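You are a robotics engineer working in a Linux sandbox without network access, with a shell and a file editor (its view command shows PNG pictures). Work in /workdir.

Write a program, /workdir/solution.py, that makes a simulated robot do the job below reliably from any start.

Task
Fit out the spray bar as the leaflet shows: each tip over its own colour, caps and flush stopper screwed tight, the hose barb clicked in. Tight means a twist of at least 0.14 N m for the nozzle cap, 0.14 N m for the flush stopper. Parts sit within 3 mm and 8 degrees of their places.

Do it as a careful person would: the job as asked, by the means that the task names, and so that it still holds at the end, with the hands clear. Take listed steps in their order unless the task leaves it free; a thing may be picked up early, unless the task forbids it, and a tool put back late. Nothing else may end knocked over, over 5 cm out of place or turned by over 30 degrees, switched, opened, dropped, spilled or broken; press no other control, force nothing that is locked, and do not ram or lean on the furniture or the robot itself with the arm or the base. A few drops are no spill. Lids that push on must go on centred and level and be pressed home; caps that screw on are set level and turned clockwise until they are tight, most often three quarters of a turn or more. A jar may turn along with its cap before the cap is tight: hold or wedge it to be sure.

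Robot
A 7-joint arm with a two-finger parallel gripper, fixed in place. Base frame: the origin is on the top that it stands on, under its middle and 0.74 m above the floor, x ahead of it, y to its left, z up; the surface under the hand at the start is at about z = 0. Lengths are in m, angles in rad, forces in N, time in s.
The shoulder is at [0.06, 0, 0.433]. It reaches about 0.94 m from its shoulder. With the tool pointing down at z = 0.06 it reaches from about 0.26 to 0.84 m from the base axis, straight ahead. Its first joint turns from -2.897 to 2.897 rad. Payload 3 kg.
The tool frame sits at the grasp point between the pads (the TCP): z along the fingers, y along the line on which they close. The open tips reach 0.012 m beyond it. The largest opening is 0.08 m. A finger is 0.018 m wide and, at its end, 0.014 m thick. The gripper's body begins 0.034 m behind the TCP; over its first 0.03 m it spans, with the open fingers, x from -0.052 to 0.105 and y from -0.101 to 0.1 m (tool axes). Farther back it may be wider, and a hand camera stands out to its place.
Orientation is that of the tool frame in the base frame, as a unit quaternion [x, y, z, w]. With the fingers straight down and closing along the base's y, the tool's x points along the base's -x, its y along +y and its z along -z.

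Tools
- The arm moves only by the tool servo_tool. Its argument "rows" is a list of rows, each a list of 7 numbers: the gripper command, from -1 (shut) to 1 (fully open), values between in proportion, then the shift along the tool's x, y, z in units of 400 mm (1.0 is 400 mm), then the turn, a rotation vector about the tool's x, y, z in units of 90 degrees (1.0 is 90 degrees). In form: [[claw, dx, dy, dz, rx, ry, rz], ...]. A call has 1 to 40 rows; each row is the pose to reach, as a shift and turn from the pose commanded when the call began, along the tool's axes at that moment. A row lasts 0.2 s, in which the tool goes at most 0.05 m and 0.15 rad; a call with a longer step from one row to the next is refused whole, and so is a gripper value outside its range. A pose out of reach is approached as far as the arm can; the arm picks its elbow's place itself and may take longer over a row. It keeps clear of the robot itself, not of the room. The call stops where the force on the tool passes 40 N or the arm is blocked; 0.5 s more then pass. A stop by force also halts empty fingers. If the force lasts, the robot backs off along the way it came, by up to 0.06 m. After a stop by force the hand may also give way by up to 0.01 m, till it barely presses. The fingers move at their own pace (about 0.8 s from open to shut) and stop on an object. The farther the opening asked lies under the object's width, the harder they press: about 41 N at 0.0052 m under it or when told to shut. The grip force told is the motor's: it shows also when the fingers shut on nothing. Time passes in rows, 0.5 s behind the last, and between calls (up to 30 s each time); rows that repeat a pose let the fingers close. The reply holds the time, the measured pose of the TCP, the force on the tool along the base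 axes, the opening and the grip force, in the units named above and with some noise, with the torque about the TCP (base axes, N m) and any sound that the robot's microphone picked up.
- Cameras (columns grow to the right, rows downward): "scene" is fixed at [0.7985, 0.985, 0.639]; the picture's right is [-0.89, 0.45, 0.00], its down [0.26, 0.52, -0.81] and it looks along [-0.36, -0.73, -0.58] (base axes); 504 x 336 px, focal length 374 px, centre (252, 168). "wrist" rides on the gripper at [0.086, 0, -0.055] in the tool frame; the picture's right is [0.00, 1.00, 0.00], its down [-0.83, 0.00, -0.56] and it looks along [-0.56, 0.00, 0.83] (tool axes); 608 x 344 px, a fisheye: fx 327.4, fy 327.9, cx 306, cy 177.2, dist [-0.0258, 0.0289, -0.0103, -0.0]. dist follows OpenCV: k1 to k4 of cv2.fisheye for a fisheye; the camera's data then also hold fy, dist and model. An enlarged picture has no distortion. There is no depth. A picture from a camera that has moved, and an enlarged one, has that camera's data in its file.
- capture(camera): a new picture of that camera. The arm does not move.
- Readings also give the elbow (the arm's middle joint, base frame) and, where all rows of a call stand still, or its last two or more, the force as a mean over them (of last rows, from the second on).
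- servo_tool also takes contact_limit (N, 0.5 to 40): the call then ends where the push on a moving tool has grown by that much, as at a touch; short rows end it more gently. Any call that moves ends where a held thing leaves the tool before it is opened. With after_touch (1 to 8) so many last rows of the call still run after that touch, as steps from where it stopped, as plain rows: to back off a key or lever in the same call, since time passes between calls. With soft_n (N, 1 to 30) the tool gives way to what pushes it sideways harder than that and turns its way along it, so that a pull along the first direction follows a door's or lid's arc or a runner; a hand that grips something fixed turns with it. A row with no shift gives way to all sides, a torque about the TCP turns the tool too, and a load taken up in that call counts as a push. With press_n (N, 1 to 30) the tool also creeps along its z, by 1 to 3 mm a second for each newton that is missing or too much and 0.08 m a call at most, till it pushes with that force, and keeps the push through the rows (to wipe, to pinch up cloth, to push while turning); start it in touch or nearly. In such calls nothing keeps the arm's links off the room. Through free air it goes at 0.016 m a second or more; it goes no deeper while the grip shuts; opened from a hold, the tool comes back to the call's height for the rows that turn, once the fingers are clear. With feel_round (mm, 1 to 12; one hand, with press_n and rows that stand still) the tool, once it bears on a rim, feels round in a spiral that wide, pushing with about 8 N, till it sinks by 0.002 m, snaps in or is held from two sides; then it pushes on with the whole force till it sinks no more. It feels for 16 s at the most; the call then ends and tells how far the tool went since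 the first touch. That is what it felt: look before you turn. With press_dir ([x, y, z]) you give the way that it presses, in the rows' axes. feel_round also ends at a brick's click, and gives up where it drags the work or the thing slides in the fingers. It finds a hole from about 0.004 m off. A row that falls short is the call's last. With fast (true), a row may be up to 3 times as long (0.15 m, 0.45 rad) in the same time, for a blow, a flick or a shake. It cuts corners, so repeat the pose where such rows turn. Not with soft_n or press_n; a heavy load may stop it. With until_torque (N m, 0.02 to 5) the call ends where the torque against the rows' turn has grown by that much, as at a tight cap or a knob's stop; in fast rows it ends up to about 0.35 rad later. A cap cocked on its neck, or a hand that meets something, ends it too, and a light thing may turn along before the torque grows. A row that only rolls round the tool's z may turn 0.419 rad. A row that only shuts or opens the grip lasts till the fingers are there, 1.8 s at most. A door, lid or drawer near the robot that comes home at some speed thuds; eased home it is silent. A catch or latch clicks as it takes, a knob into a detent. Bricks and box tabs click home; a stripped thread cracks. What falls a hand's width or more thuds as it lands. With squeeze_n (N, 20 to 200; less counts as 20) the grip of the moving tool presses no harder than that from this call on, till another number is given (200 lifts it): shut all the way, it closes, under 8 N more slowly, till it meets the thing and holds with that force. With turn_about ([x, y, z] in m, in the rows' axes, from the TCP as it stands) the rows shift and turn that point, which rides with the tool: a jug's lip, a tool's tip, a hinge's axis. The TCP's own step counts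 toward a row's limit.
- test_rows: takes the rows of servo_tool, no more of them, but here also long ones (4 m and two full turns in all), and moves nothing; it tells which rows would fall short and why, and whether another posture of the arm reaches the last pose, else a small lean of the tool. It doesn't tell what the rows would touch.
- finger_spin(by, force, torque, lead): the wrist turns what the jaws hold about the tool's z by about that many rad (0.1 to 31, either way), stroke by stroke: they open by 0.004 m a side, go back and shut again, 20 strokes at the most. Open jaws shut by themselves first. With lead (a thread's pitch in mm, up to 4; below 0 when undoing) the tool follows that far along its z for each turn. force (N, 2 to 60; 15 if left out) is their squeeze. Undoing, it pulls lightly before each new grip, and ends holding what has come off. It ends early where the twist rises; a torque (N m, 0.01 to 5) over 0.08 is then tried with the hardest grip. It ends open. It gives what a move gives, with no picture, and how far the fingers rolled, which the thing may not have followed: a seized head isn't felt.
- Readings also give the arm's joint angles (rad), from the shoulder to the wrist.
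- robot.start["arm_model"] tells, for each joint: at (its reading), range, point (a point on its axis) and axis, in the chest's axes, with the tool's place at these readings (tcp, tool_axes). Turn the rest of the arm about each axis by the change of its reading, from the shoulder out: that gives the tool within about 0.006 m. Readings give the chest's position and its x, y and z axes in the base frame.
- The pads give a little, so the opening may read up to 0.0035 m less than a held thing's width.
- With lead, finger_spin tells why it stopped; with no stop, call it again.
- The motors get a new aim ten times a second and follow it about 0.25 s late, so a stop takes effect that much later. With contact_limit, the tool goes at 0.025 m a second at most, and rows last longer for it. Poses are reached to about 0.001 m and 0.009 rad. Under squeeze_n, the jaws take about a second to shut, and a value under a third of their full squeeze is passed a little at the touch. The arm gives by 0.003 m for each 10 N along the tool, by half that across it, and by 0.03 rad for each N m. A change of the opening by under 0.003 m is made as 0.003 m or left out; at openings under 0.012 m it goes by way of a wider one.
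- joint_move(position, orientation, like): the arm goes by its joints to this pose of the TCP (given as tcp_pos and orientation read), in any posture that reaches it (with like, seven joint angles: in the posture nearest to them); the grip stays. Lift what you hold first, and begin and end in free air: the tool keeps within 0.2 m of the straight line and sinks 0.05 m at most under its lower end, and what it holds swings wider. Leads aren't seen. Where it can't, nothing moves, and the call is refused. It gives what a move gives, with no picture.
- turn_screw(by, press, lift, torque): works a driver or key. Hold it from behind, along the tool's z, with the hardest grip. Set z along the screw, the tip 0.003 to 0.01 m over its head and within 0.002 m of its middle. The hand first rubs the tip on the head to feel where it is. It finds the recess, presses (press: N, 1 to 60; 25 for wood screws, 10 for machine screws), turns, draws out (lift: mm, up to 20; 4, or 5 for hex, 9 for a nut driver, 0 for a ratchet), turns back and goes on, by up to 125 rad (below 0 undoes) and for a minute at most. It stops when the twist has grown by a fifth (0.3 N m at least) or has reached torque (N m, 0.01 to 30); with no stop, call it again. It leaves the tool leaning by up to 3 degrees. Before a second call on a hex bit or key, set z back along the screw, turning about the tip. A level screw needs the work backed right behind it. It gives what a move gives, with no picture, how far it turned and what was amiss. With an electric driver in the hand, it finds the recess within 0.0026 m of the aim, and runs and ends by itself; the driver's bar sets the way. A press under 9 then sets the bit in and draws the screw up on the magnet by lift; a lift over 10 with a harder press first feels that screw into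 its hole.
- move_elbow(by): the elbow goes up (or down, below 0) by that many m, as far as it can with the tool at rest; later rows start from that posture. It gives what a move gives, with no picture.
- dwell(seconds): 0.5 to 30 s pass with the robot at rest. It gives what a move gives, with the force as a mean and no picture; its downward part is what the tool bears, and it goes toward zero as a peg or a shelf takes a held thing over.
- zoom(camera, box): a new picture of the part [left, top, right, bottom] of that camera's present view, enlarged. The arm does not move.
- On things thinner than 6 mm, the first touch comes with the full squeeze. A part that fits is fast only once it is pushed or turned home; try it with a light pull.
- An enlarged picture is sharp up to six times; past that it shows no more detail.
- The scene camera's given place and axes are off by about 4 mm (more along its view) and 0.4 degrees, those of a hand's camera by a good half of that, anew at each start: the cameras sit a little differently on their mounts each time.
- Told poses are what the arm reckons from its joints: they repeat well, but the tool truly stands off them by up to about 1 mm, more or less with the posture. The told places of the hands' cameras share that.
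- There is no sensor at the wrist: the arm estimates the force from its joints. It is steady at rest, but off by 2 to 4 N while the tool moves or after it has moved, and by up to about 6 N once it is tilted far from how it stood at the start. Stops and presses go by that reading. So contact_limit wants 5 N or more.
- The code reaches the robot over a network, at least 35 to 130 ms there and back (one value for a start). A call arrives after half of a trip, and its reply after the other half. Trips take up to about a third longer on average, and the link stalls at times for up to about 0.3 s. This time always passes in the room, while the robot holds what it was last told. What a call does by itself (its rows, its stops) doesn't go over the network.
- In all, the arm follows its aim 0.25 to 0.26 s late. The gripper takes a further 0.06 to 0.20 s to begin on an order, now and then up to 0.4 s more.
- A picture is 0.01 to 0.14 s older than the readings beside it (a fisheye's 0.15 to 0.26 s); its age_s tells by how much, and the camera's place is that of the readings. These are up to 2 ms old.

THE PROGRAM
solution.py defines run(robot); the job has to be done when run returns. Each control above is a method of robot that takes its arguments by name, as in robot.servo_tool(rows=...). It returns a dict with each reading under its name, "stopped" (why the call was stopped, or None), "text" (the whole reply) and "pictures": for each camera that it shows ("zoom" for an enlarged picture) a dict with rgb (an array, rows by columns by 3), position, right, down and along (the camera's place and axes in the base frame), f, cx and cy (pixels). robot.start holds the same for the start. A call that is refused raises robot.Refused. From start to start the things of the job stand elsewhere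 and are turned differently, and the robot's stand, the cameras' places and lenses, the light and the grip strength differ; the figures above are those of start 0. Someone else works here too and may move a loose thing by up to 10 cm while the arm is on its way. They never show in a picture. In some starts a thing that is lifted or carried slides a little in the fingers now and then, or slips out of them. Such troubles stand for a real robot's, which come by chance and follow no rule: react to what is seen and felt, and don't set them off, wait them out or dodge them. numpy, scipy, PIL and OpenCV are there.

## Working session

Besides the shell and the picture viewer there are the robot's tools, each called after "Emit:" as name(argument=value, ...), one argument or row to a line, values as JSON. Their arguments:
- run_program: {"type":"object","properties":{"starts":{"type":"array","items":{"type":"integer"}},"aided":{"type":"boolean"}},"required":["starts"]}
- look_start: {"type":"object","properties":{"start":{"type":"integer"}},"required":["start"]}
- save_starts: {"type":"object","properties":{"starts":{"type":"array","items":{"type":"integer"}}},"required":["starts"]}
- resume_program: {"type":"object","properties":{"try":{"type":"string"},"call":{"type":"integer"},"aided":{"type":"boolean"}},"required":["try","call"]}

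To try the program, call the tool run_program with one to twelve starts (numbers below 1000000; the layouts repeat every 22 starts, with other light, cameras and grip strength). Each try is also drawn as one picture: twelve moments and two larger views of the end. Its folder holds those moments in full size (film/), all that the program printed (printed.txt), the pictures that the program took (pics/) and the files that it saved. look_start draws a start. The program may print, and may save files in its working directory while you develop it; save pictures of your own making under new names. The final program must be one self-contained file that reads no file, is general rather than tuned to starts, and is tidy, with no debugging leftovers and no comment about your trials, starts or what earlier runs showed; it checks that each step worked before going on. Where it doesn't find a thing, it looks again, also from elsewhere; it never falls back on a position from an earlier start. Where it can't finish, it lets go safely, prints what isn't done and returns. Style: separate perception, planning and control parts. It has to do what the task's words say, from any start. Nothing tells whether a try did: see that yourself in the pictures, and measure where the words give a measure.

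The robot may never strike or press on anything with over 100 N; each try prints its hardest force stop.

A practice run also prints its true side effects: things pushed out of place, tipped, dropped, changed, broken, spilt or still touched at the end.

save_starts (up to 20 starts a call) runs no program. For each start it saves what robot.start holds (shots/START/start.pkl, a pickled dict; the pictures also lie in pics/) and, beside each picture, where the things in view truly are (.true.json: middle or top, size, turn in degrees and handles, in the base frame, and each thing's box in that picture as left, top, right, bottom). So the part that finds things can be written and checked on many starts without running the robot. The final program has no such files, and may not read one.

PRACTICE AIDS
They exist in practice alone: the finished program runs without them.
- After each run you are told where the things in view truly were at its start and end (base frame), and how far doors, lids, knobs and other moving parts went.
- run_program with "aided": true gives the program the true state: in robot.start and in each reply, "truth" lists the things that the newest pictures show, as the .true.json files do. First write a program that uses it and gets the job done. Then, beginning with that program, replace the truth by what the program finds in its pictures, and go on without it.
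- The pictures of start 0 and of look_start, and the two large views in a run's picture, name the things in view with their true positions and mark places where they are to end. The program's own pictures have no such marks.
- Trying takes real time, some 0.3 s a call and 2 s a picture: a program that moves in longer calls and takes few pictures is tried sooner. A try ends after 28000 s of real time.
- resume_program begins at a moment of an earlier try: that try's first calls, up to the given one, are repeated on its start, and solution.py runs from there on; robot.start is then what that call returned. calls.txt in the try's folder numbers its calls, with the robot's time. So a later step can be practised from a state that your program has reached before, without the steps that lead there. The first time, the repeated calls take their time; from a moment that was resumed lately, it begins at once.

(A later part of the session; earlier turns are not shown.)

```bash
cd /workdir && cat src/d_find.py
```

```text
@dataclass(eq=False)
class Bar:
    pose: Pose
    paints: dict             # each nozzle's knob colour

    def mouth(self, port, depth=0.0):
        """The point on a port's axis, so many mm under its rim."""
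        return self.pose.apply(np.array([port.along, 0, port.top - depth]) * MM)

    @property
    def solids(self):
        return [(piece, self.pose) for piece in BAR]

    @property
    def level(self):
        return self.pose.p[2]


def from_above(views, points, image_of, hiding=()):
    """The mean of what the views show at the points, and whether any of them shows it."""
    total, count = 0.0, 0.0
    for view in views:
        seen = (~view.cover(view.fingers + list(hiding), 3)).astype(np.float32)
        pixels = view.project(points)
        total, count = total + sample(image_of(view) * seen, pixels), count + sample(seen, pixels)
    return (total / np.maximum(count, 0.5)).astype(np.float32), count > 0.5


def level_grid(middle, half, cell):
    ticks = np.arange(-round(half / cell), round(half / cell) + 1) * cell
    return middle + np.stack([*np.meshgrid(ticks, ticks), np.zeros((len(ticks),) * 2)], -1)


def find_bar(views):
    """Finds the long dark body with three coloured knobs on one side, to about a centimetre."""
    cell, paints = 4 * MM, [paint for paint in HUES if paint in TIPS]
    grid, local = level_grid(np.array([0, 0, 0.04]), 1.1, cell), level_grid(np.zeros(3), 0.24, cell)
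    dark, _ = from_above(views, grid, lambda v: v.evidence("dark"))
    colour, _ = from_above(views, grid, lambda v: np.max([v.evidence(paint) for paint in paints], axis=0))
    best = (0.0, None)
    for angle in np.radians(np.arange(0, 360, 2)):
        x, y, _ = np.moveaxis(local @ turn(angle * UP), -1, 0)
        body = (np.abs(x) < 0.2) & (np.abs(y) < 0.012)
        beside = (np.abs(x) < 0.235) & (np.abs(np.abs(y) - 0.03) < 0.01) | (np.abs(np.abs(x) - 0.225) < 0.012) & (np.abs(y) < 0.02)
        knobs = np.any([np.hypot(x - p.along * MM, y - KNOB[1]) < 0.007 for p in NOZZLES], axis=0)
        score = (cv2.filter2D(dark, -1, body / body.sum() - beside / beside.sum())
                 + cv2.filter2D(colour, -1, 0.5 * knobs / knobs.sum()))
        _, top, _, (u, v) = cv2.minMaxLoc(score)
        if top > best[0]:
            best = (top, Pose(grid[v, u] * [1, 1, 0], turn(angle * UP)))
    return Bar(best[1], {}) if best[0] > 0.75 else None


def read_knob(views, bar, port):
    patch = level_grid(bar.pose.apply(KNOB + [port.along * MM, 0, 0.008]), 0.008, MM)
    shares = {paint: from_above(views, patch, lambda v: v.evidence(paint))[0].mean() for paint in TIPS}
    paint = max(shares, key=shares.get)
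    return paint if shares[paint] > 0.25 else None


@dataclass(eq=False)
class Sighting:
    """A port's bore as seen from one posture of the arm: its middle in the camera's axes."""
    port: Port
    view: View
    posture: np.ndarray
    place: np.ndarray


def find_bore(view, bar, port, reach):
    """The middle of an empty port's black disc (camera's axes), if that shows within reach of where it should be."""
    middle, circle = bar.mouth(port, CHAMFER), ring(port.bore * MM, 0, 72)
    grid = level_grid(middle, reach + 10 * MM, 0.25 * MM)
    radius = np.linalg.norm(level_grid(np.zeros(3), 9 * MM, 0.25 * MM), axis=-1) / MM - port.bore
    disc, rim = radius < 0, (radius > 0.3) & (radius < 2.5)
    light = np.minimum(sample(view.tone[..., 2], view.project(grid)), -0.9)
    _, contrast, _, (u, v) = cv2.minMaxLoc(cv2.filter2D(light, -1, rim / rim.sum() - disc / disc.sum()))
    middle, scale = grid[v, u], view.scale(middle)
    for span in (1.2 * MM, 0.6 * MM, 0.4 * MM):
        pixels = view.project(middle + circle)
        along = unit(np.roll(pixels, -1, 0) - np.roll(pixels, 1, 0))
        normals = along[:, ::-1] * [1, -1]
        normals *= np.sign(np.sum(normals * (pixels - pixels.mean(0))))
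        offsets, clear = find_edges(view, "bore", pixels, normals, span * scale)
        J = np.column_stack([normals, np.sum(normals * (pixels - pixels.mean(0)), axis=1)]) * clear[:, None]
        move = least_squares(lambda m: J @ m - offsets * clear, np.zeros(3), loss="cauchy", f_scale=0.1 * MM * scale).x
        distance = np.linalg.norm(middle - view.camera.p) / (1 + move[2])
        middle = view.camera.p + distance * view.rays(view.project(middle) + move[:2])
    agreed = np.mean((clear > 0.5) & (np.abs(J @ move - offsets * clear) < 0.25 * MM * scale))
    return view.camera.local(middle) if contrast > 0.2 and agreed > 0.5 else None


def find_pads(view):
    """The pads' edges that a view shows clearly: a point on each (tool's frame), and the plane through it and the camera (its axes)."""
    marks = []
    for side, edge in itertools.product((1, -1), PAD_EDGES):
        points = (np.linspace(*edge, 12) + [0, view.gap / 2, 0]) * [1, side, 1]
        pixels = view.project(view.tool.apply(points))
        normal = side * unit(pixels[-1] - pixels[0])[::-1] * [1, -1]
        scale = view.scale(view.tool.apply(points[5]))
        offsets, clear = find_edges(view, "black", pixels, np.tile(normal, (12, 1)), 1.5 * MM * scale)
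        if view.holds(pixels, 12).all() and clear.mean() > 0.9 and offsets.std() < 0.15 * MM * scale:
            rays = view.rays(pixels[[0, -1]] + np.median(offsets) * normal) @ view.camera.R
            marks.append((points.mean(0), unit(np.cross(*rays))))
    return marks


def calibrate(eye, kinematics, bar, sightings, marks):
    """Finds the camera's true seat on the hand, the errors of the joints' readings and the bar's place, all together.

    Returns these, and how far each sighting disagrees with them.
    """
    def unpack(x):
        return eye.told @ Pose(x[:3], turn(x[3:6])), x[6:13], Bar(Pose(bar.pose.p * [1, 1, 0] + x[13:16], turn(x[16] * UP) @ bar.pose.R), bar.paints)

    def misfit(x):
        mount, offsets, trial = unpack(x)
        errors = [x / spread, [mount.local(point) @ plane / (0.1 * MM) for point, plane in marks]]
        for s, error in zip(sightings, kinematics.errors([s.posture for s in sightings], offsets)):
            place = (error @ s.view.tool @ mount).local(trial.mouth(s.port, CHAMFER))
            errors.append((place[:2] / place[2] - s.place[:2] / s.place[2]) * place[2] / (0.15 * MM))
        return np.concatenate(errors)

    spread = np.concatenate([[2.5 * MM, 2.5 * MM, 4 * MM], [0.004] * 3, [0.001] * 4, [0.002] * 3, [0.05, 0.05, 0.3 * MM, 0.2]])
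    solution = least_squares(misfit, np.zeros(len(spread)), x_scale=spread, loss="soft_l1", f_scale=2.5)
    return *unpack(solution.x), np.linalg.norm(solution.fun[len(spread) + len(marks):].reshape(-1, 2), axis=1) * 0.15 * MM


def find_leaflet(views, bar):
    """The leaflet stands on the table and faces the bar. Finds the pose that covers its paper best."""
    def probes(border):
        across, up = np.meshgrid(np.linspace(-1, 1, 9), np.linspace(0, 1, 5))
        half, side = LEAFLET_WIDTH / 2, np.array([1.0, 0, 0])
        lower = np.linspace(-half + border, half - border, 16)[:, None] * side
        flank = np.linspace(0.1, 0.9, 8)[:, None] * LEAFLET_SLOPE
        inner = [lower + border * unit(LEAFLET_SLOPE)] + [flank + s * (half - border) * side for s in (-1, 1)]
        outer = [lower + [0, border, 0]] + [flank + s * (half + border) * side for s in (-1, 1)]
        return np.vstack(inner + outer), np.repeat([1.0, -1.0], 32)

    def best_of(places, angles, border):
        points, signs = probes(border)
        scores = np.zeros((len(angles), len(places)))
        for view in views:
            vote = (view.evidence("paper") - view.evidence("table")) * ~view.cover(view.fingers)
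            vote = cv2.GaussianBlur(vote, (0, 0), 0.3 * border * view.scale(bar.pose.p))
            for score, angle in zip(scores, angles):
                score += sample(vote, view.project(places[:, None] + points @ turn(angle * UP).T)) @ signs
        a, p = np.unravel_index(np.argmax(scores), scores.shape)
        return scores[a, p], places[p], angles[a]

    places = level_grid(bar.pose.p, 0.45, 0.02).reshape(-1, 3)
    facing = [(places[(bar.pose.p - places) @ flat(angle + np.pi / 2) > 0.05], [angle]) for angle in np.radians(np.arange(0, 360, 8))]
    score, place, angle = max((best_of(*choice, 0.025) for choice in facing), key=lambda found: found[0])
    for step in (6 * MM, 2 * MM):
        score, place, angle = best_of(level_grid(place, 4 * step, step).reshape(-1, 3), angle + 3 * step * np.arange(-4, 5), 3 * MM + step)
    return Pose(place, turn(angle * UP)) if score > 20 else None


def find_rack(views, bar, rack):
    """The pose in which the rack's plate covers a grey patch on the table best, or None.

    If the pictures bear out its drawn place beside the bar, that is the more exact.
    """
    size, pose = np.array(rack.size) * MM / 2, Pose(bar.pose.p + PLATE * UP, bar.pose.R)
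    for reach, cell, border in ((0.5, 3 * MM, 9 * MM), (0.11, 0.5 * MM, 2 * MM)):
        grid = pose.apply(level_grid(np.zeros(3), reach, cell))
        vote, _ = from_above(views, grid, lambda view: 1 - 2 * soft((view.tone[..., 1] + 0.13) / 0.13), STAND + bar.solids)
        beyond = (np.abs(level_grid(np.zeros(3), size.max() + border, cell)[..., :2]) - size).max(-1)
        weights = np.where(np.abs(beyond) < border, -np.clip(2 * beyond / cell, -1, 1), 0)
        _, score, _, (u, v) = cv2.minMaxLoc(cv2.filter2D(vote, -1, weights / np.abs(weights).sum(), borderType=cv2.BORDER_CONSTANT))
        if score < 0.2:
            return None
        pose = Pose(grid[v, u], pose.R)
    seen, drawn = pose.shifted(-PLATE * UP), Pose(bar.pose.apply(np.append(rack.place, 0) * MM), pose.R)
    return drawn if seen.gap_to(drawn)[0] < 4 * MM else seen


def fit_firmly(views, thing, firm, loose, **options):
    """Fits with the firm spread, unless the loose one explains the pictures clearly better."""
    first = fit(views, thing, firm, **options)
    second = fit(views, thing, loose, **options) if first.match < 0.9 else first
    return second if second.match > first.match + 0.08 else first


def crossing(views, points):
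    """Where the views' lines of sight through the points meet, and by how much they miss each other."""
    origins = np.array([view.camera.p for view in views])
    across = np.array([np.eye(3) - np.outer(ray, ray) for ray in unit(np.array(points) - origins)])
    point = np.linalg.solve(across.sum(0) + 1e-3 * np.eye(3), np.einsum("nij,nj->i", across, origins) + 1e-3 * points[0])
    return point, np.linalg.norm(np.einsum("nij,nj->ni", across, point - origins), axis=1).max()


def looming(solids):
    """The solids without the racks, which are so low that parts lie on them and show in front of them."""
    return [(piece, pose) for piece, pose in solids if not any(piece in rack.pieces for rack in RACKS)]


def identify(views, kind, place, others, reach):
    """The likeliest way in which a part of the kind lies within reach of the place."""
    hidden = [view.cover(looming(others), 0.8 * MM * view.scale(place)) for view in views]
    found = []
    for rest in kind.rests:
        guesses = [search(view, kind, resting_poses(kind, rest, place), reach, mask) for view, mask in zip(views, hidden)]
        guess = max(guesses, key=lambda thing: thing.match)
        if guess.match > 0.3:
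            middle, miss = crossing(views, [thing.middle for thing in guesses])
            if miss < 2.5 * MM and min(thing.match for thing in guesses) > 0.3:
                guess = Thing(kind, guess.pose.shifted(middle - guess.middle), guess.match)
            thing = fit_firmly(views, guess, (4 * MM, 4 * MM, 4 * MM, 0.005, 0.005, 0.2), (4 * MM, 4 * MM, 4 * MM, 0.08, 0.08, 0.2), others=others)
            usual = 1.0 if rest == kind.rests[0] else 0.92
            found.append(Thing(kind, thing.pose, np.sqrt(thing.match * guess.match) * usual * marks_agree(views, thing)))
    return max(found, key=lambda thing: thing.match, default=None)


def marks_agree(views, thing):
    """A cap's outline is the same either way up; its closed end shows a small dark hole in a plain face."""
    if thing.kind is not CAP or abs(thing.pose.axis[2]) < 0.8:
        return 1.0
    height = 20 * MM if thing.pose.axis[2] > 0 else 0
    hole, face, rim = (np.mean([np.median(sample(view.tone[..., 2], view.project(thing.pose.apply(ring(radius * MM, height)))))
                                for view in views]) for radius in (5, 9.5, 13.4))
    closed = face - hole > 0.15 and abs(face - rim) < 0.15
    return 1.0 if closed == (height > 0) else 0.7


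def spot(view, kind, level, others):
    """All parts of the kind that a view shows clear of the known solids."""
    hidden = view.cover(looming(others) + view.fingers, 1.5 * MM * view.scale(view.on_level(view.frame / 2, level)) + 1)
    mask = (view.evidence(kind.paint) > 0.5) & ~hidden
    count, labels, stats, middles = cv2.connectedComponentsWithStats(mask.astype(np.uint8))
    things = []
    for label in sorted(range(1, count), key=lambda label: -stats[label, cv2.CC_STAT_AREA]):
        place = view.on_level(middles[label], level + min(kind.centre[2], 0.01)) * [1, 1, 0] + level * UP
        share = stats[label, cv2.CC_STAT_AREA] / (kind.size * view.scale(place)) ** 2
        red, yellow, _ = np.median(view.tone[labels == label], axis=0) if 0.25 < share < 6 else (np.nan,) * 3
        if not 0.25 < share < 6 or (kind.paint in ("brass", "yellow") and (red - 0.1 * yellow > 0.07) != (kind.paint == "brass")):
            continue
        thing = identify([view], kind, place, others, 0.8 * kind.size + 6 * MM)
        if thing and thing.match > 0.4 and all(np.linalg.norm(thing.middle - t.middle) > kind.size for t in things):
            things.append(thing)
    return things


def visible_share(view, thing, others):
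    """How much of a thing's outline the view can show."""
    return len(outline(view, thing, others)[0]) * 0.7 * MM / (4.5 * thing.kind.size)


def is_gone(view, thing, others):
    """Whether the view has a clear sight of a thing's place, and shows none of its paint there."""
    if view.camera.local(thing.middle)[2] < 0.05 or not view.holds(view.project(thing.pose.apply(thing.kind.points))).all():
        return False
    painted = view.cover([(piece, pose) for piece, pose in thing.solids if piece.paint])
    shown = painted & ~view.cover(looming(others) + view.fingers, 2)
    return shown.sum() > 0.5 * painted.sum() and view.evidence(thing.kind.paint)[shown].mean() < 0.1


def paint_agrees(view, thing, others):
    """How well the pixels in a thing's paint agree with those where it should show among the others, within 2 mm."""
    cell = 0.3 * MM * view.scale(thing.middle)
    pixels = view.project(thing.middle) + cell * np.stack(np.meshgrid(*[np.arange(-80, 81)] * 2), -1)
    rays, solids = view.rays(pixels[7:-7, 7:-7]).reshape(-1, 3), thing.solids + list(others) + view.fingers
    entries = np.array([piece.entry(pose.local(view.camera.p), rays @ pose.R) for piece, pose in solids])
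    painted = np.array([piece.paint == thing.kind.paint for piece, _ in solids])
    expected = (painted[entries.argmin(0)] & np.isfinite(entries.min(0))).reshape(147, 147).astype(np.float32)
    seen = (sample(view.evidence(thing.kind.paint), pixels) > 0.5).astype(np.float32)
    both = cv2.matchTemplate(seen, expected, cv2.TM_CCORR).max()
    return both / max(expected.sum() + seen.sum() - both, 1)


def fit_in_hand(view, load):
    """Where a held part truly sits in the fingers, given where it was thought to; it may have slid or swung."""
    axes, thing = view.tool.R, Thing(load.kind, view.tool @ load.pose)
    if load.kind is SEAL:
        tight, loose = (0.15 * MM, 0.3 * MM, 1.5 * MM, 0.04, 0.008, 0.03), (0.3 * MM, 0.4 * MM, 2.5 * MM, 0.25, 0.1, 0.05)
    else:
        tight, loose = (0.4 * MM, 0.3 * MM, 0.3 * MM, 0.02, 0.008, 0.03), (1.5 * MM, 0.4 * MM, 1.5 * MM, 0.03, 0.1, 0.05)
    best = firm = fit([view], thing, tight, axes, reach=2.5 * MM)
    for tries, (swing, x, z) in enumerate(itertools.product((0, -0.2, 0.2, -0.45, 0.45), (0, -4 * MM, 4 * MM), (0, -4 * MM, 4 * MM))):
        if best.match > (0.72 if tries else 0.9):
            break
        start = thing.pose.turned(swing * axes[:, 1], view.tool.apply([0, 0, 0.006])).shifted(axes @ [x, 0, z])
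        other = fit([view], Thing(load.kind, start), loose, axes, reach=2.5 * MM)
        if other.match > max(best.match + 0.08, min(0.75, firm.match + 0.25)):
            best = other
    return in_hand(best, view.tool) if best.match > 0.5 else load


def in_hand(thing, tool):
    return Thing(thing.kind, tool.inverse() @ thing.pose, thing.match)


def squared(load):
    """A part that lies nearly square to the pads is set quite square by them."""
    axis = load.pose.axis
    if abs(axis[1]) > 0.15:
        return load
    return Thing(load.kind, load.pose.turned(np.cross(axis, unit(axis * [1, 0, 1])), np.array([0, 0, 0.006])))


def seal_state(view, seal, site, port):
    """Whether the blue of the strainer shows the seal "flat" or "askew" on it, or "missing"; None if it is unclear."""
    strainer, = site.on(port)
    body = [(piece, pose) for piece, pose in site.bar.solids if np.linalg.norm(pose.apply(piece.points.mean(0)) - seal.middle) < 0.06]
    hanging = [seal.pose.turned(0.5 * flat(angle), seal.middle).shifted(3.9 * MM * UP) for angle in np.radians(np.arange(0, 360, 45))]
    scores = {"flat": paint_agrees(view, strainer, body + seal.solids),
              "askew": max(paint_agrees(view, strainer, body + Thing(SEAL, pose).solids) for pose in hanging) - 0.05,
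              "missing": paint_agrees(view, strainer, body) + 0.03}
    state = max(scores, key=scores.get)
    return state if scores[state] > 0.4 else None


def sits_right(view, thing, site):
    """The part as the view shows it, if it sits level where it should; else None."""
    spread, seen = (0.4 * MM, 0.4 * MM, 2 * MM, 0.03, 0.03, 0.15), Thing(thing.kind, thing.pose, 0.0)
    for spin in np.radians((0, 20, -20, 40, -40, 60, -60, 80, -80) if thing.kind.winged else (0,)):
        if seen.match < 0.8:
            other = fit([view], Thing(thing.kind, thing.pose.turned(spin * UP)), spread, others=site.fixtures, reach=2.5 * MM)
            seen = max(seen, other, key=lambda found: found.match)
    off = seen.pose.p - thing.pose.p
    if seen.match > 0.55 and np.hypot(*off[:2]) < 2 * MM and abs(off[2]) < 2 * MM and angle_between(seen.pose.axis, UP) < 0.1:
        return Thing(thing.kind, Pose(thing.pose.p, turn(heading(seen.pose.R[:, 0]) * UP)), seen.match)
    return None


REACH = 1.02


class Site:
    """What is known of the workplace so far."""

    def __init__(self):
        self.bar, self.leaflet, self.racks = None, None, {}
        self.loose, self.fitted = [], []
        self.unchecked = {}      # for a port, the part on top of it that isn't yet known to be home
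        self.misses = []         # the tool's poses in grasps that failed

    @property
    def furniture(self):
        return STAND + self.bar.solids + [(piece, pose) for rack, pose in self.racks.items() for piece in rack.pieces]

    @property
    def fixtures(self):
        """The solids that stay where they are, and may hide a loose part."""
        leaflet = [(LEAFLET, self.leaflet)] if self.leaflet else []
        return self.furniture + leaflet + [solid for thing in self.fitted for solid in thing.solids]

    def on(self, port):
        """The parts that are fitted on a port."""
        return [thing for thing in self.fitted if np.linalg.norm((thing.middle - self.bar.mouth(port))[:2]) < 0.01]

    def floors(self, thing):
        """The heights at which a part may rest where it is: the table's, and a rack's within its reach."""
        near = any(np.all(np.abs(pose.local(thing.middle)[:2]) < np.array(rack.size) * MM / 2 + thing.kind.size) for rack, pose in self.racks.items())
        return self.bar.level + np.array([0] + [PLATE] * near + [SHOULDER] * (near and thing.kind is SEAL))

    def around(self, thing):
        """The solids near a thing, without its own."""
        near = [other for other in self.loose if other is not thing and np.linalg.norm(other.middle - thing.middle) < 0.1]
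        return self.fixtures + [solid for other in near for solid in other.solids]

    def distrust(self):
        """Counts the parts that lie loosely on top of the nozzles as unchecked again."""
        for port in NOZZLES:
            parts = self.on(port)
            if parts and parts[-1].kind is not CAP and port not in self.unchecked:
                self.fitted.remove(self.unchecked.setdefault(port, parts[-1]))

    def seat(self, kind, port, home=False):
        return Pose(self.bar.mouth(port, port.top - kind.heights[1 + home]), np.eye(3))

    def note(self, thing):
        """Adds a part, in place of those that were seen there before."""
        same = [other for other in self.loose if np.linalg.norm((other.middle - thing.middle)[:2]) < max(other.kind.size, thing.kind.size)]
        if all(other.kind is thing.kind or other.match < thing.match for other in same):
            self.loose = [other for other in self.loose if other not in same] + [thing]

    def take_in(self, view):
        """Notes the parts that a view shows, and forgets those that it shows to be gone."""
        self.loose = [thing for thing in self.loose if not is_gone(view, thing, self.around(thing))]
        for kind in KINDS:
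            for thing in spot(view, kind, self.bar.level + (0.01 if kind is SEAL else 0.002), self.fixtures):
                if thing.match > (0.7 if kind is SEAL else 0.55) and np.hypot(*thing.middle[:2]) < REACH:
                    self.note(thing)

    def forget(self, thing):
        self.loose = [other for other in self.loose if other is not thing]
```

```bash
cd /workdir && cat src/f_plan.py
```

```text
FINGER_SKIN = skin(FINGER, 6 * MM)
HAND_SKIN = np.vstack([skin(piece, 17 * MM) for piece in HAND])
WRIST_BALLS = np.array([[0, 0, -130, 47], [0, -60, -135, 35], [0, 0, -170, 52], [0, 0, -210, 56], [0, 0, -250, 52]]) * MM
FAR = 0.03
HIGH = 0.17                  # from this height on, a joint move may stray as far as it can without touching the bar


def hand_balls(gap, load=None):
    """The hand at that opening, and what it holds, as balls in the tool's frame: x, y, z and radius."""
    finger = FINGER_SKIN + [0, gap / 2, 0]
    parts = [(finger, 0), (finger * [1, -1, 1], 0), (HAND_SKIN, 3 * MM)]
    if load is not None:
        parts.append((load.pose.apply(load.kind.points[::4]), 0))
    return np.vstack([np.column_stack([points, np.full(len(points), radius)]) for points, radius in parts] + [WRIST_BALLS])


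class Room:
    """What the hand and the arm have to keep clear of: the table at its level, and solids with their padding."""

    def __init__(self, level, solids, padded=()):
        self.level, self.lumps = level, []
        for (piece, pose), padding in [(s, 0.0) for s in (BERTH, *solids)] + [(s, 0.012) for s in padded]:
            points, normals = pose.apply(piece.points), piece.planes[:, :3] @ pose.R.T
            self.lumps.append((points.min(0) - padding, points.max(0) + padding,
                               normals, piece.planes[:, 3] - normals @ pose.p - padding))

    def distance(self, points, radii, berth=True):
        """The least gap between the solids and each row of balls, up to FAR."""
        gaps = np.full(points.shape[:2], FAR)
        reach = radii + FAR
        low, high = (points - reach[:, None]).min(1), (points + reach[:, None]).max(1)
        for lump_low, lump_high, normals, offsets in self.lumps[0 if berth else 1:]:
            rows = np.flatnonzero(np.all((high > lump_low) & (low < lump_high), axis=1))
            row, ball = np.nonzero(points[rows, :, 2] - reach < lump_high[2])
            near = points[rows[row], ball]
            keep = np.all((near + reach[ball, None] > lump_low) & (near - reach[ball, None] < lump_high), axis=1)
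            at = rows[row[keep]], ball[keep]
            gaps[at] = np.minimum(gaps[at], (near[keep] @ normals.T + offsets).max(1) - radii[at[1]])
        return gaps.min(1)

    def hand_gaps(self, p, R, balls):
        """For each tool pose: the gap to the solids and the gap to the table."""
        points = p[:, None] + balls[:, :3] @ R.transpose(0, 2, 1)
        return self.distance(points, balls[:, 3]), (points[..., 2] - balls[:, 3]).min(1) - self.level

    def arm_gaps(self, points, axes):
        """For each posture: the gap between the wrist or forearm and anything else."""
        wrist, elbow, side = points[:, 5], points[:, 3], axes[:, 5]
        balls = np.stack([wrist + share * (elbow - wrist) + s * side
                          for share, half in ((0, 0.065), (0.2, 0.055), (0.45, 0.045)) for s in (-half, 0, half)], 1)
        radii = np.full(balls.shape[1], 0.06)
        return np.minimum(self.distance(balls, radii, berth=False), (balls[..., 2] - radii).min(1) - self.level)

    def in_sight(self, origin, targets):
        """The share of the targets that no solid hides from the origin."""
        points = origin + np.linspace(0.15, 0.985, 60)[:, None] * (np.atleast_2d(targets) - origin)[:, None]
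        return float(np.mean(self.distance(points, np.zeros(60), berth=False) > 0))


@dataclass(eq=False)
class Way:
    """A way in from free air to a working pose, in straight stretches."""
    poses: list              # the first lies in free air, the last is the working pose
    gap: float               # the fingers' opening on the way
    cost: float
    note: object = None
    posture: np.ndarray = None

    def steps(self, length=8 * MM):
        counts = [int(np.ceil(a.gap_to(b)[0] / length)) for a, b in zip(self.poses, self.poses[1:])]
        return [Pose(a.p + k / n * (b.p - a.p), b.R) for a, b, n in zip(self.poses, self.poses[1:], counts)
                for k in range(n)] + self.poses[-1:]


def crowding(gaps, wanted=8 * MM):
    return 3 * np.maximum(0, 1 - gaps / wanted) ** 2


def within_finger(x, z):
    """How far a point lies within the finger's outline, as seen along the line on which it closes."""
    return np.minimum(np.minimum(0.009 - np.abs(x), 0.012 - z), (0.0188 - np.abs(x) - z) / np.sqrt(2))


def pad_seat(hold, axis, up, height):
    """Where on the pads (x, z of the tool) a hold's middle should lie, and how firm that is (0 to 1).

    axis and up are the part's axis and the vertical in the tool's axes; height is the hold's above the floor.
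    """
    middle, length = np.mean(hold.span) * MM, np.ptp(hold.span) * MM
    seats = np.stack(np.meshgrid(np.arange(-9, 9.1, 0.5), [0], np.arange(-3, 12.1, 0.5)), -1).reshape(-1, 3) * MM
    tips = FINGER.points[FINGER.points[:, 2] > -0.01] * [1, 0, 1]
    along, above = (tips[None] - seats[:, None]) @ axis + middle, (tips[None] - seats[:, None]) @ up + height
    allowed = (along.min(1) >= hold.lowest * MM) & (above.min(1) > 0.8 * MM)
    line = seats[:, None] + np.linspace(-0.5, 0.5, 7)[:, None] * length * axis
    inside = np.minimum(within_finger(line[..., 0], line[..., 2]), line[..., 2] + 0.005)
    firmness = np.clip(inside / (3 * MM), 0, 1).mean(1) * allowed
    best = np.argmax(firmness - np.linalg.norm(seats - [0, 0, 0.006], axis=1))
    return seats[best], firmness[best]


def closing_lines(thing, hold):
    """The level directions along which the pads may close on a part, each with a cost."""
    axis = thing.pose.axis
    if hold.across:
        spin, leeway = hold.across
        offsets = np.arange(-leeway, leeway + 1, 8)
        lines = [(thing.pose.R @ flat(np.radians(spin + offset)), 0.6 * (offset / max(leeway, 1)) ** 2) for offset in offsets]
    elif abs(axis[2]) > 0.9:
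        lines = [(flat(angle), 0.0) for angle in np.radians(np.arange(0, 180, 10))]
    else:
        lines = [(unit(np.cross(axis, UP)), 0.0)]
    return [(sign * flat(heading(line)), cost + 10 * line[2] ** 2) for line, cost in lines if abs(line[2]) < 0.35 for sign in (1, -1)]


def grasp_poses(thing):
    """Every tool pose that takes the part by one of its holds, with the width held and a cost."""
    standing = thing.standing
    pitches = (0, -12, -24, -36, -46, 12, 24) if standing else range(-48, 31, 6)
    lean = 4 if thing.kind is SEAL and not thing.perched else 20
    seats = {}
    for rank, hold in enumerate(thing.kind.holds):
        middle = thing.pose.apply(UP * np.mean(hold.span) * MM)
        height = middle[2] - thing.floor + (8 * MM if thing.perched else 0.5 * MM if thing.kind is SEAL else 0)
        for (line, extra), pitch in itertools.product(closing_lines(thing, hold), pitches):
            R = tool_axes(heading(line) - np.pi / 2, np.radians(pitch))
            key = rank, *np.round(thing.pose.axis @ R, 1), pitch
            if key not in seats:
                seats[key] = pad_seat(hold, thing.pose.axis @ R, R[2], height)
            seat, firmness = seats[key]
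            if firmness > 0.15:
                cost = extra + 2 * rank + 2.5 * (1 - firmness) + (abs(pitch) / lean if standing else (pitch / 50) ** 2)
                yield Pose(middle - R @ seat, R), hold.width * MM, cost


def pinch_poses(thing):
    """Tool poses that pinch the part anywhere between two opposite bulges, with the width held and a cost."""
    points = thing.pose.apply(thing.kind.skin)
    first = heading(thing.pose.R[:, 0] if thing.standing else thing.pose.axis)
    for yaw, pitch in itertools.product(first + np.radians(np.arange(0, 360, 10)), (0, -16, -32, -46, 14, 28)):
        R = tool_axes(yaw, np.radians(pitch))
        tips = thing.floor - (FINGER.points @ R[2]).min()
        places = np.array([thing.middle * [1, 1, 0] + ahead * MM * flat(yaw) + (tips + above * MM) * UP
                           for ahead in np.arange(-22.5, 23, 2.5) for above in (1, 4, 7, 11)])
        x, y, z = np.moveaxis((points @ R)[None] - (places @ R)[:, None], -1, 0)
        depth = within_finger(x, z)
        reach, contact, firmness = [], [], []
        for side in (y, -y):
            reach.append(np.where(depth > -0.8 * MM, side, -np.inf).max(1))
            touching = (side > reach[-1][:, None] - 0.5 * MM) & (depth > 0) & (z > -0.005)
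            firmness.append(np.where(touching, depth, 0).max(1))
            contact.append([np.sum(c * touching, 1) / np.maximum(touching.sum(1), 1) for c in (x, z)])
        firmness, width = np.minimum(*firmness), np.maximum(reach[0] + reach[1], MM)
        askew = np.linalg.norm(np.subtract(*contact), axis=0) / width
        costs = 8 * askew + 2.5 * np.maximum(0, 1 - firmness / (5 * MM)) + abs(pitch) / 40
        for k in np.flatnonzero((firmness > 1.8 * MM) & (askew < 0.35) & (width > 4.5 * MM)):
            yield Pose(places[k] + R[:, 1] * (reach[0][k] - reach[1][k]) / 2, R), round(width[k] / MM) * MM, costs[k]


def restings(load):
    """Axes in which a held part can be let go so that it lies still, the hand leaning no more than it can; the best first."""
    kind, pitches = load.kind, np.radians(np.arange(-48, 33, 2))
    choices = np.array([tool_axes(0, pitch) for pitch in pitches]) @ load.pose.R
    spins = np.array([turn(spin * UP) for spin in np.radians(np.arange(0, 360, 180 if kind.winged else 4))])
    found = []
    for rest in kind.rests:
        misfits = np.arccos(np.clip(choices[:, 2] @ (spins @ kind.rest_axes(rest)[2]).T, -1, 1)).min(1)
        k = np.argmin(misfits + 0.05 * np.abs(pitches))
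        found.append((max(misfits[k], 0.35), rest[0] == 180, abs(pitches[k]), k))
    return [choices[k] for misfit, *_, k in sorted(found) if misfit == min(found)[0]]


def lifting_poses(thing):
    """Tool poses that take the part in any way. One that lies upside down is best taken so that it can be laid on its side."""
    stuck = {}
    for pose, width, cost in itertools.chain(grasp_poses(thing), pinch_poses(thing)):
        key = pose.R.tobytes()
        if key not in stuck:
            stuck[key] = thing.pose.axis[2] < -0.8 and restings(in_hand(thing, pose))[0][2, 2] < -0.8
        yield pose, width, cost + 10 * stuck[key]


class Planner:
    """Chooses viewpoints, grasps, placings and routes in a room."""

    def __init__(self, kinematics, room, posture, misses):
        self.kinematics, self.room, self.posture, self.misses = kinematics, room, posture, misses

    def sift(self, ways, load=None, least=1.2 * MM):
        """Yields those of the ways that the arm can go, roughly the cheapest first."""
        for gap in {way.gap for way in ways}:
            group, balls = [way for way in ways if way.gap == gap], hand_balls(gap)
            poses = list({way.poses[-1]: None for way in group})
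            gaps, heights = self.room.hand_gaps(*stacked(poses), balls)
            costs = dict(itertools.compress(zip(poses, crowding(gaps)), (gaps > least) & (heights > 0)))
            for way in group:
                way.cost += costs.get(way.poses[-1], np.inf)
        ways, served = sorted((way for way in ways if way.cost < np.inf), key=lambda way: way.cost), set()
        while ways := [way for way in ways if way.poses[-1] not in served]:
            batch, ways = ways[:40], ways[40:]
            inner, reached = self.kinematics.inverse([way.poses[-1] for way in batch], free=lambda q: self._arm_gaps(q) > 0)
            outer, entered = self.kinematics.inverse([way.poses[0] for way in batch], inner)
            gaps = np.minimum(self._arm_gaps(inner), self._arm_gaps(outer))
            costs = (np.maximum(self.kinematics.strain(inner), self.kinematics.strain(outer)) + crowding(gaps, 0.02)
                     + 0.12 * np.abs(outer - self.posture).max(1) + 0.5 * np.abs(outer - inner).max(1))
            for way, posture, cost in zip(batch, outer, costs):
                way.posture, way.cost = posture, way.cost + cost
            for way in sorted(itertools.compress(batch, reached & entered & (gaps > 0)), key=lambda way: way.cost):
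                if way.poses[-1] not in served and self._free(way, load(way) if load else None, least):
                    served.add(way.poses[-1])
                    yield way
            served.update(way.poses[-1] for way in itertools.compress(batch, ~reached))

    def _arm_gaps(self, q):
        return self.room.arm_gaps(*self.kinematics.forward(q)[2:])

    def _free(self, way, load, least):
        p, R = stacked(way.steps())
        gaps = self.room.hand_gaps(p, R, hand_balls(way.gap))[0]
        if load is not None:
            points = p[:, None] + load.pose.apply(load.kind.points[::2]) @ R.transpose(0, 2, 1)
            carried = self.room.distance(points, np.zeros(points.shape[1]))
            if carried.min() < min(carried[-1] - 0.5 * MM, least):
                return False
        return gaps.min() > least and gaps[0] > 6 * MM

    def viewpoints(self, eye, target, distance, tilt, gap, unlike=(), aside=0.0, rolls=(0,), leeway=25):
        """Poses that show the target about tilt degrees off the vertical, from other sides than the rays in unlike.

        The target comes aside degrees under the picture's middle; the camera is rolled by one of the rolls.
        """
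        way = eye.told.R @ [0, np.sin(np.radians(aside)), np.cos(np.radians(aside))]
        slant = np.degrees(angle_between(way, UP))
        probes = target + np.vstack([ring(8 * MM, 0, 6), [0, 0, 0]]) + 3 * MM * UP
        ways = []
        for yaw, more, farther, roll in itertools.product(range(0, 360, 20), (0, -0.5, 0.5, 1, 1.6), (1, 0.8, 1.3), rolls):
            R = tool_axes(np.radians(yaw), np.radians(tilt + more * leeway - slant)) @ turn(np.radians(roll) * way)
            ray = R @ way
            camera = target - farther * distance * ray
            cost = abs(more) + 3 * abs(np.log(farther)) + sum(3 * max(0, 1 - angle_between(ray, other) / 0.8) for other in unlike)
            ways.append(Way([Pose(camera - R @ eye.told.p, R)], gap, cost, camera))
        for way in ways:
            way.cost += np.inf if way.poses[0].p[2] < self.room.level + 0.06 else 0
        found = itertools.islice(self.sift(ways, least=0.015), 30)
        return sorted(found, key=lambda way: way.cost + 5 * (1 - self.room.in_sight(way.note, probes)))

    def grasps(self, thing, poses):
        """Ways to the poses, with the width held as their note: from above, along the fingers or low from the side."""
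        ways = []
        for pose, width, cost in poses:
            cost += self._distrust(pose)
            side = unit(np.cross(pose.R[:, 1], UP))
            tracks = [([0.06 * UP], 0), ([0.06 * UP - 0.035 * pose.axis, -0.035 * pose.axis], 0.6)]
            tracks += [([0.06 * UP + s * side, 0.003 * UP + s * side, 0.002 * UP], 1.2) for s in (-0.035, 0.035)]
            for (play, narrow), (track, awkward) in itertools.product(((12 * MM, 0), (5 * MM, 0.8)), tracks):
                ways.append(Way([pose.shifted(shift) for shift in track] + [pose], width + play, cost + narrow + awkward, width))
        return self.sift(ways, lambda way: in_hand(thing, way.poses[-1]))

    def _distrust(self, pose):
        """A cost for poses like those that have failed."""
        return sum(4 * (pose.R[:, 1] @ miss.R[:, 1]) ** 8 * max(0, 1 - angle_between(pose.axis, miss.axis) / 0.6)
                   for miss in self.misses if np.linalg.norm(pose.p - miss.p) < 0.015)

    def placings(self, load, width, seat, step=15, drop=7 * MM):
        """Ways that set the held part down in the seat's pose, turned about the vertical as suits the arm.

        Where the fingers can't go all the way down, the way ends a little higher and the part is to drop.
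        """
        middle = seat.apply(load.kind.centre)
        goals = [seat.turned(spin * UP, middle) for spin in np.radians(np.arange(0, 360, step))]
        poses = [goal @ load.pose.inverse() for goal in goals]
        (p, R), rises = stacked(poses), np.arange(0, drop + 0.1 * MM, 0.5 * MM)
        clear = np.array([np.minimum(*self.room.hand_gaps(p + rise * UP, R, hand_balls(width))) > 0.6 * MM for rise in rises])
        ways = [Way([pose.shifted((rise + 0.045) * UP), pose.shifted(rise * UP)], width + 8 * MM,
                    100 * rise + angle_between(pose.axis, -UP) ** 2, goal)
                for pose, goal, rise, possible in zip(poses, goals, rises[clear.argmax(0)], clear.any(0)) if possible]
        return self.sift(ways, least=0.3 * MM)

    def transfers(self, thing, seat):
        """Yields the grasps from which a part can be brought to its seat, roughly the cheapest first."""
        grasps, placings = itertools.islice(self.grasps(thing, grasp_poses(thing)), 64), {}
        while batch := list(itertools.islice(grasps, 8)):
            for grasp in batch:
                load = in_hand(thing, grasp.poses[-1])
                key = grasp.note, *np.round(load.pose.axis, 1)
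                if key not in placings:
                    placings[key] = next(self.placings(load, grasp.note, seat), None)
                grasp.cost += placings[key].cost if placings[key] else np.inf
            yield from sorted((grasp for grasp in batch if grasp.cost < np.inf), key=lambda grasp: grasp.cost)

    def stagings(self, load, width, places, seat):
        """Yields ways to lay the held part down at one of the places: first those from which it can go on to the seat."""
        spare = []
        for place, R in itertools.product(places, restings(load)):
            for way in itertools.islice(self.placings(load, width, load.kind.resting(place, R), 45, 14 * MM), 4):
                if len(spare) < 24 and not next(self.transfers(Thing(load.kind, way.note), seat), None):
                    spare.append(way)
                elif len(spare) < 24:
                    yield way
        yield from spare

    def drags(self, thing):
        """Ways to press the shut fingertips on a part and draw it into the open, but over no plate's edge."""
        points, ways = thing.pose.apply(thing.kind.skin), []
        top = points[points[:, 2] > points[:, 2].max() - 1.5 * MM]
        spot = np.append(top[:, :2].mean(0), top[:, 2].max())
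        pulls, costs = [length * flat(angle) for length in (0.03, 0.055) for angle in np.radians(np.arange(0, 360, 15))], []
        for pull in pulls:
            track = np.linspace(0, 1, 12)[:, None, None] * pull
            gaps = self.room.distance(points + (track + 2 * MM * UP), np.zeros(len(points)))
            borne = self.room.distance([*spot[:2], thing.floor - 3 * MM] + 1.3 * track, np.zeros(1)) < 0
            steady = gaps.min() > min(gaps[0] - 0.5 * MM, MM) and borne.all() == borne.any()
            costs.append(crowding(gaps[-1], FAR) if steady else np.inf)
        for k, yaw, pitch, ahead in itertools.product(np.argsort(costs)[:5], range(0, 360, 15), (0, -15, 15, -30, -45), (0, 4, 8)):
            R = tool_axes(np.radians(yaw), np.radians(pitch))
            tips = FINGER.points * [1, 0, 1] @ R.T
            touch = Pose(spot + ahead * MM * unit(pulls[k]) - tips[tips[:, 2] < tips[:, 2].min() + 0.1 * MM].mean(0), R)
            track = pulls[k] + 0.05 * UP, pulls[k] + 3 * MM * UP, 3 * MM * UP
            ways.append(Way([*map(touch.shifted, track), touch], 0, costs[k] + abs(pitch) / 8 + ahead / 6 + self._distrust(touch)))
        return self.sift(ways)

    def pats(self, seal):
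        """Ways to bring the fingertips down on a seal, either side of the strainer's stem."""
        top = seal.pose.p + (2 * SEAL.centre[2] + FINGER.points[:, 2].max() + 1.5 * MM) * UP
        poses = [Pose(top, tool_axes(yaw)) for yaw in np.radians(np.arange(0, 360, 22.5))]
        return self.sift([Way([pose.shifted(0.03 * UP), pose], 11 * MM, self._distrust(pose)) for pose in poses], least=0)

    def route(self, goal, gap, load=None):
        """Legs that lead to the goal posture along straight, free lines of the joints; None if there are none.

        A leg is the posture at its end, and whether the tool is to be steered there rather than swung by a joint move.
        """
        balls, ends = hand_balls(gap, load), np.array([self.posture, goal])
        end_gaps, end_heights = self._posture_gaps(ends, balls)

        def free(postures):
            away = np.abs(postures[:, None] - ends).max(2)
            gaps, heights = self._posture_gaps(postures, balls)
            return ((gaps >= np.minimum(0.012, (end_gaps - 1.5 * MM + 0.03 * away).min(1)))
                    & (heights >= np.minimum(0.04, (end_heights - 2 * MM + 0.03 * away).min(1))))

        nodes, known = ends, {}
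        for source in (self._stopovers, self._detours):
            more = source(ends)
            nodes = np.vstack([nodes, more[free(more)] if len(more) else more])
            if chain := self._search(nodes, free, known):
                return [leg for a, b in zip(chain, chain[1:]) for leg in self._legs(nodes[a], nodes[b])]
        return None

    def _manners(self, q):
        """For each two postures: whether their line runs low, and whether steering the tool along it leads to about its end."""
        heights = self.kinematics.forward((q[:, None] + q).reshape(-1, 7) / 2)[0][:, 2].reshape(len(q), -1)
        low = np.diag(heights) < HIGH
        return low[:, None] | low | (heights < HIGH - 0.01), np.all(np.abs(q[:, None] - q)[..., [2, 4]] < [0.4, 0.8], axis=-1)

    def _search(self, nodes, free, known):
        """The best chain of free lines from the first node to the second. Lines are tested only as needed."""
        lengths, (low, steerable) = np.abs(nodes[:, None] - nodes).max(2), self._manners(nodes)
        costs = lengths + 0.8 + 10 * (low & ~steerable)
        while len(known) < 150:
            for (a, b), passable in known.items():
                costs[a, b] = costs[a, b] if passable else np.inf
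            before = dijkstra(costs, indices=0, return_predecessors=True)[1]
            if before[1] < 0:
                break
            chain = [1]
            while chain[0]:
                chain.insert(0, before[chain[0]])
            for a, b in zip(chain, chain[1:]):
                if (a, b) not in known:
                    known[a, b] = free(np.linspace(nodes[a], nodes[b], int(lengths[a, b] / 0.03) + 4)).all()
                if not known[a, b]:
                    break
            else:
                return chain
        return None

    def _detours(self, ends):
        """Postures strewn about the ends and between them."""
        chance = np.random.default_rng(0)
        shares = np.clip(chance.uniform(-0.5, 1.5, (120, 1)), 0, 1)
        postures = ends[0] + shares * (ends[1] - ends[0]) + chance.normal([0, -0.2, 0, -0.2, 0, 0, 0], 0.3, (120, 7))
        return np.clip(postures, self.kinematics.low + 0.1, self.kinematics.high - 0.1)

    def _stopovers(self, ends):
        """Postures over either end, and upright ones between and beside them."""
        p, R = self.kinematics.forward(ends)[:2]
        lifted = [(Pose(p[k] + rise * UP, R[k]), ends[k]) for k in (0, 1)
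                  for rise in (0.04, max(HIGH + 2 * MM - p[k, 2], 0.08), 0.24)]
        for share, height in itertools.product((0, 0.33, 0.67, 1), (0.2, 0.38)):
            seed = ends[0] + share * (ends[1] - ends[0])
            place, axes = (x[0] for x in self.kinematics.forward(seed)[:2])
            for reach in (np.clip(np.hypot(*place[:2]), 0.36, 0.7), 0.42):
                lifted.append((Pose(reach * flat(heading(place)) + height * UP, tool_axes(heading(np.cross(axes[:, 1], UP)))), seed))
        q, ok = self.kinematics.inverse([pose for pose, _ in lifted], np.array([seed for _, seed in lifted]))
        return q[ok]

    def _posture_gaps(self, q, balls):
        p, R, points, axes = self.kinematics.forward(q)
        gaps, heights = self.room.hand_gaps(p, R, balls)
        return np.minimum(gaps, self.room.arm_gaps(points, axes)), heights

    def _legs(self, a, b):
        """A low line is steered if it can be, else cut into short joint moves. Others are cut till the tool goes fairly straight."""
        low, steerable = (manner[0, 1] for manner in self._manners(np.array([a, b])))
        if low:
            return [(b, True)] if steerable else [(q, False) for q in np.linspace(a, b, int(np.abs(b - a).max() / 0.6) + 2)[1:]]
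        p = self.kinematics.forward(np.linspace(a, b, 20))[0]
        if np.linalg.norm(p - np.linspace(p[0], p[-1], len(p)), axis=1).max() < 0.14 and p[:, 2].min() > min(p[[0, -1], 2]) - 0.03:
            return [(b, False)]
        return self._legs(a, (a + b) / 2) + self._legs((a + b) / 2, b)


def room_of(site, without=None):
    """The room as far as it is known. Before the bar is found, anything may stand about up to 0.29 m high."""
    if site.bar is None:
        return Room(0.29, STAND)
    things = [thing for thing in (*site.loose, *site.fitted, *site.unchecked.values()) if thing is not without]
    padded = [(piece, site.bar.pose) for piece in BEYOND] + ([(LEAFLET, site.leaflet)] if site.leaflet else [])
    return Room(site.bar.level, site.furniture + [solid for thing in things for solid in thing.solids], padded)


def free_places(site, views, near):
    """Places on bare table, within easy reach and well clear of everything, the handiest first."""
    grid = level_grid(site.bar.pose.p, 0.5, 0.005)
    bare, seen = from_above(views, grid, lambda view: view.evidence("table"))
    room = ndimage.distance_transform_edt(seen & (bare > 0.5)) * 0.005
    places, room = grid[::4, ::4].reshape(-1, 3), room[::4, ::4].ravel()
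    x, y, _ = site.bar.pose.local(places).T
    apart = np.min([np.linalg.norm(places - thing.middle, axis=1) for thing in site.loose] + [np.full(len(places), 0.13)], axis=0)
    costs = (np.linalg.norm(places - near, axis=1) + 3 * np.maximum(0, np.abs(np.hypot(*places[:, :2].T) - 0.52) - 0.1)
             + 8 * np.maximum(0, 0.14 - np.hypot(np.maximum(0, np.abs(x) - 0.2), y)) + 3 * (0.13 - apart)
             + 8 * np.maximum(0, 0.06 - room) + 2 * np.maximum(0, -y - 0.05))
    return places[[k for k in np.argsort(costs) if room[k] > 0.03 and apart[k] > 0.05]]
```

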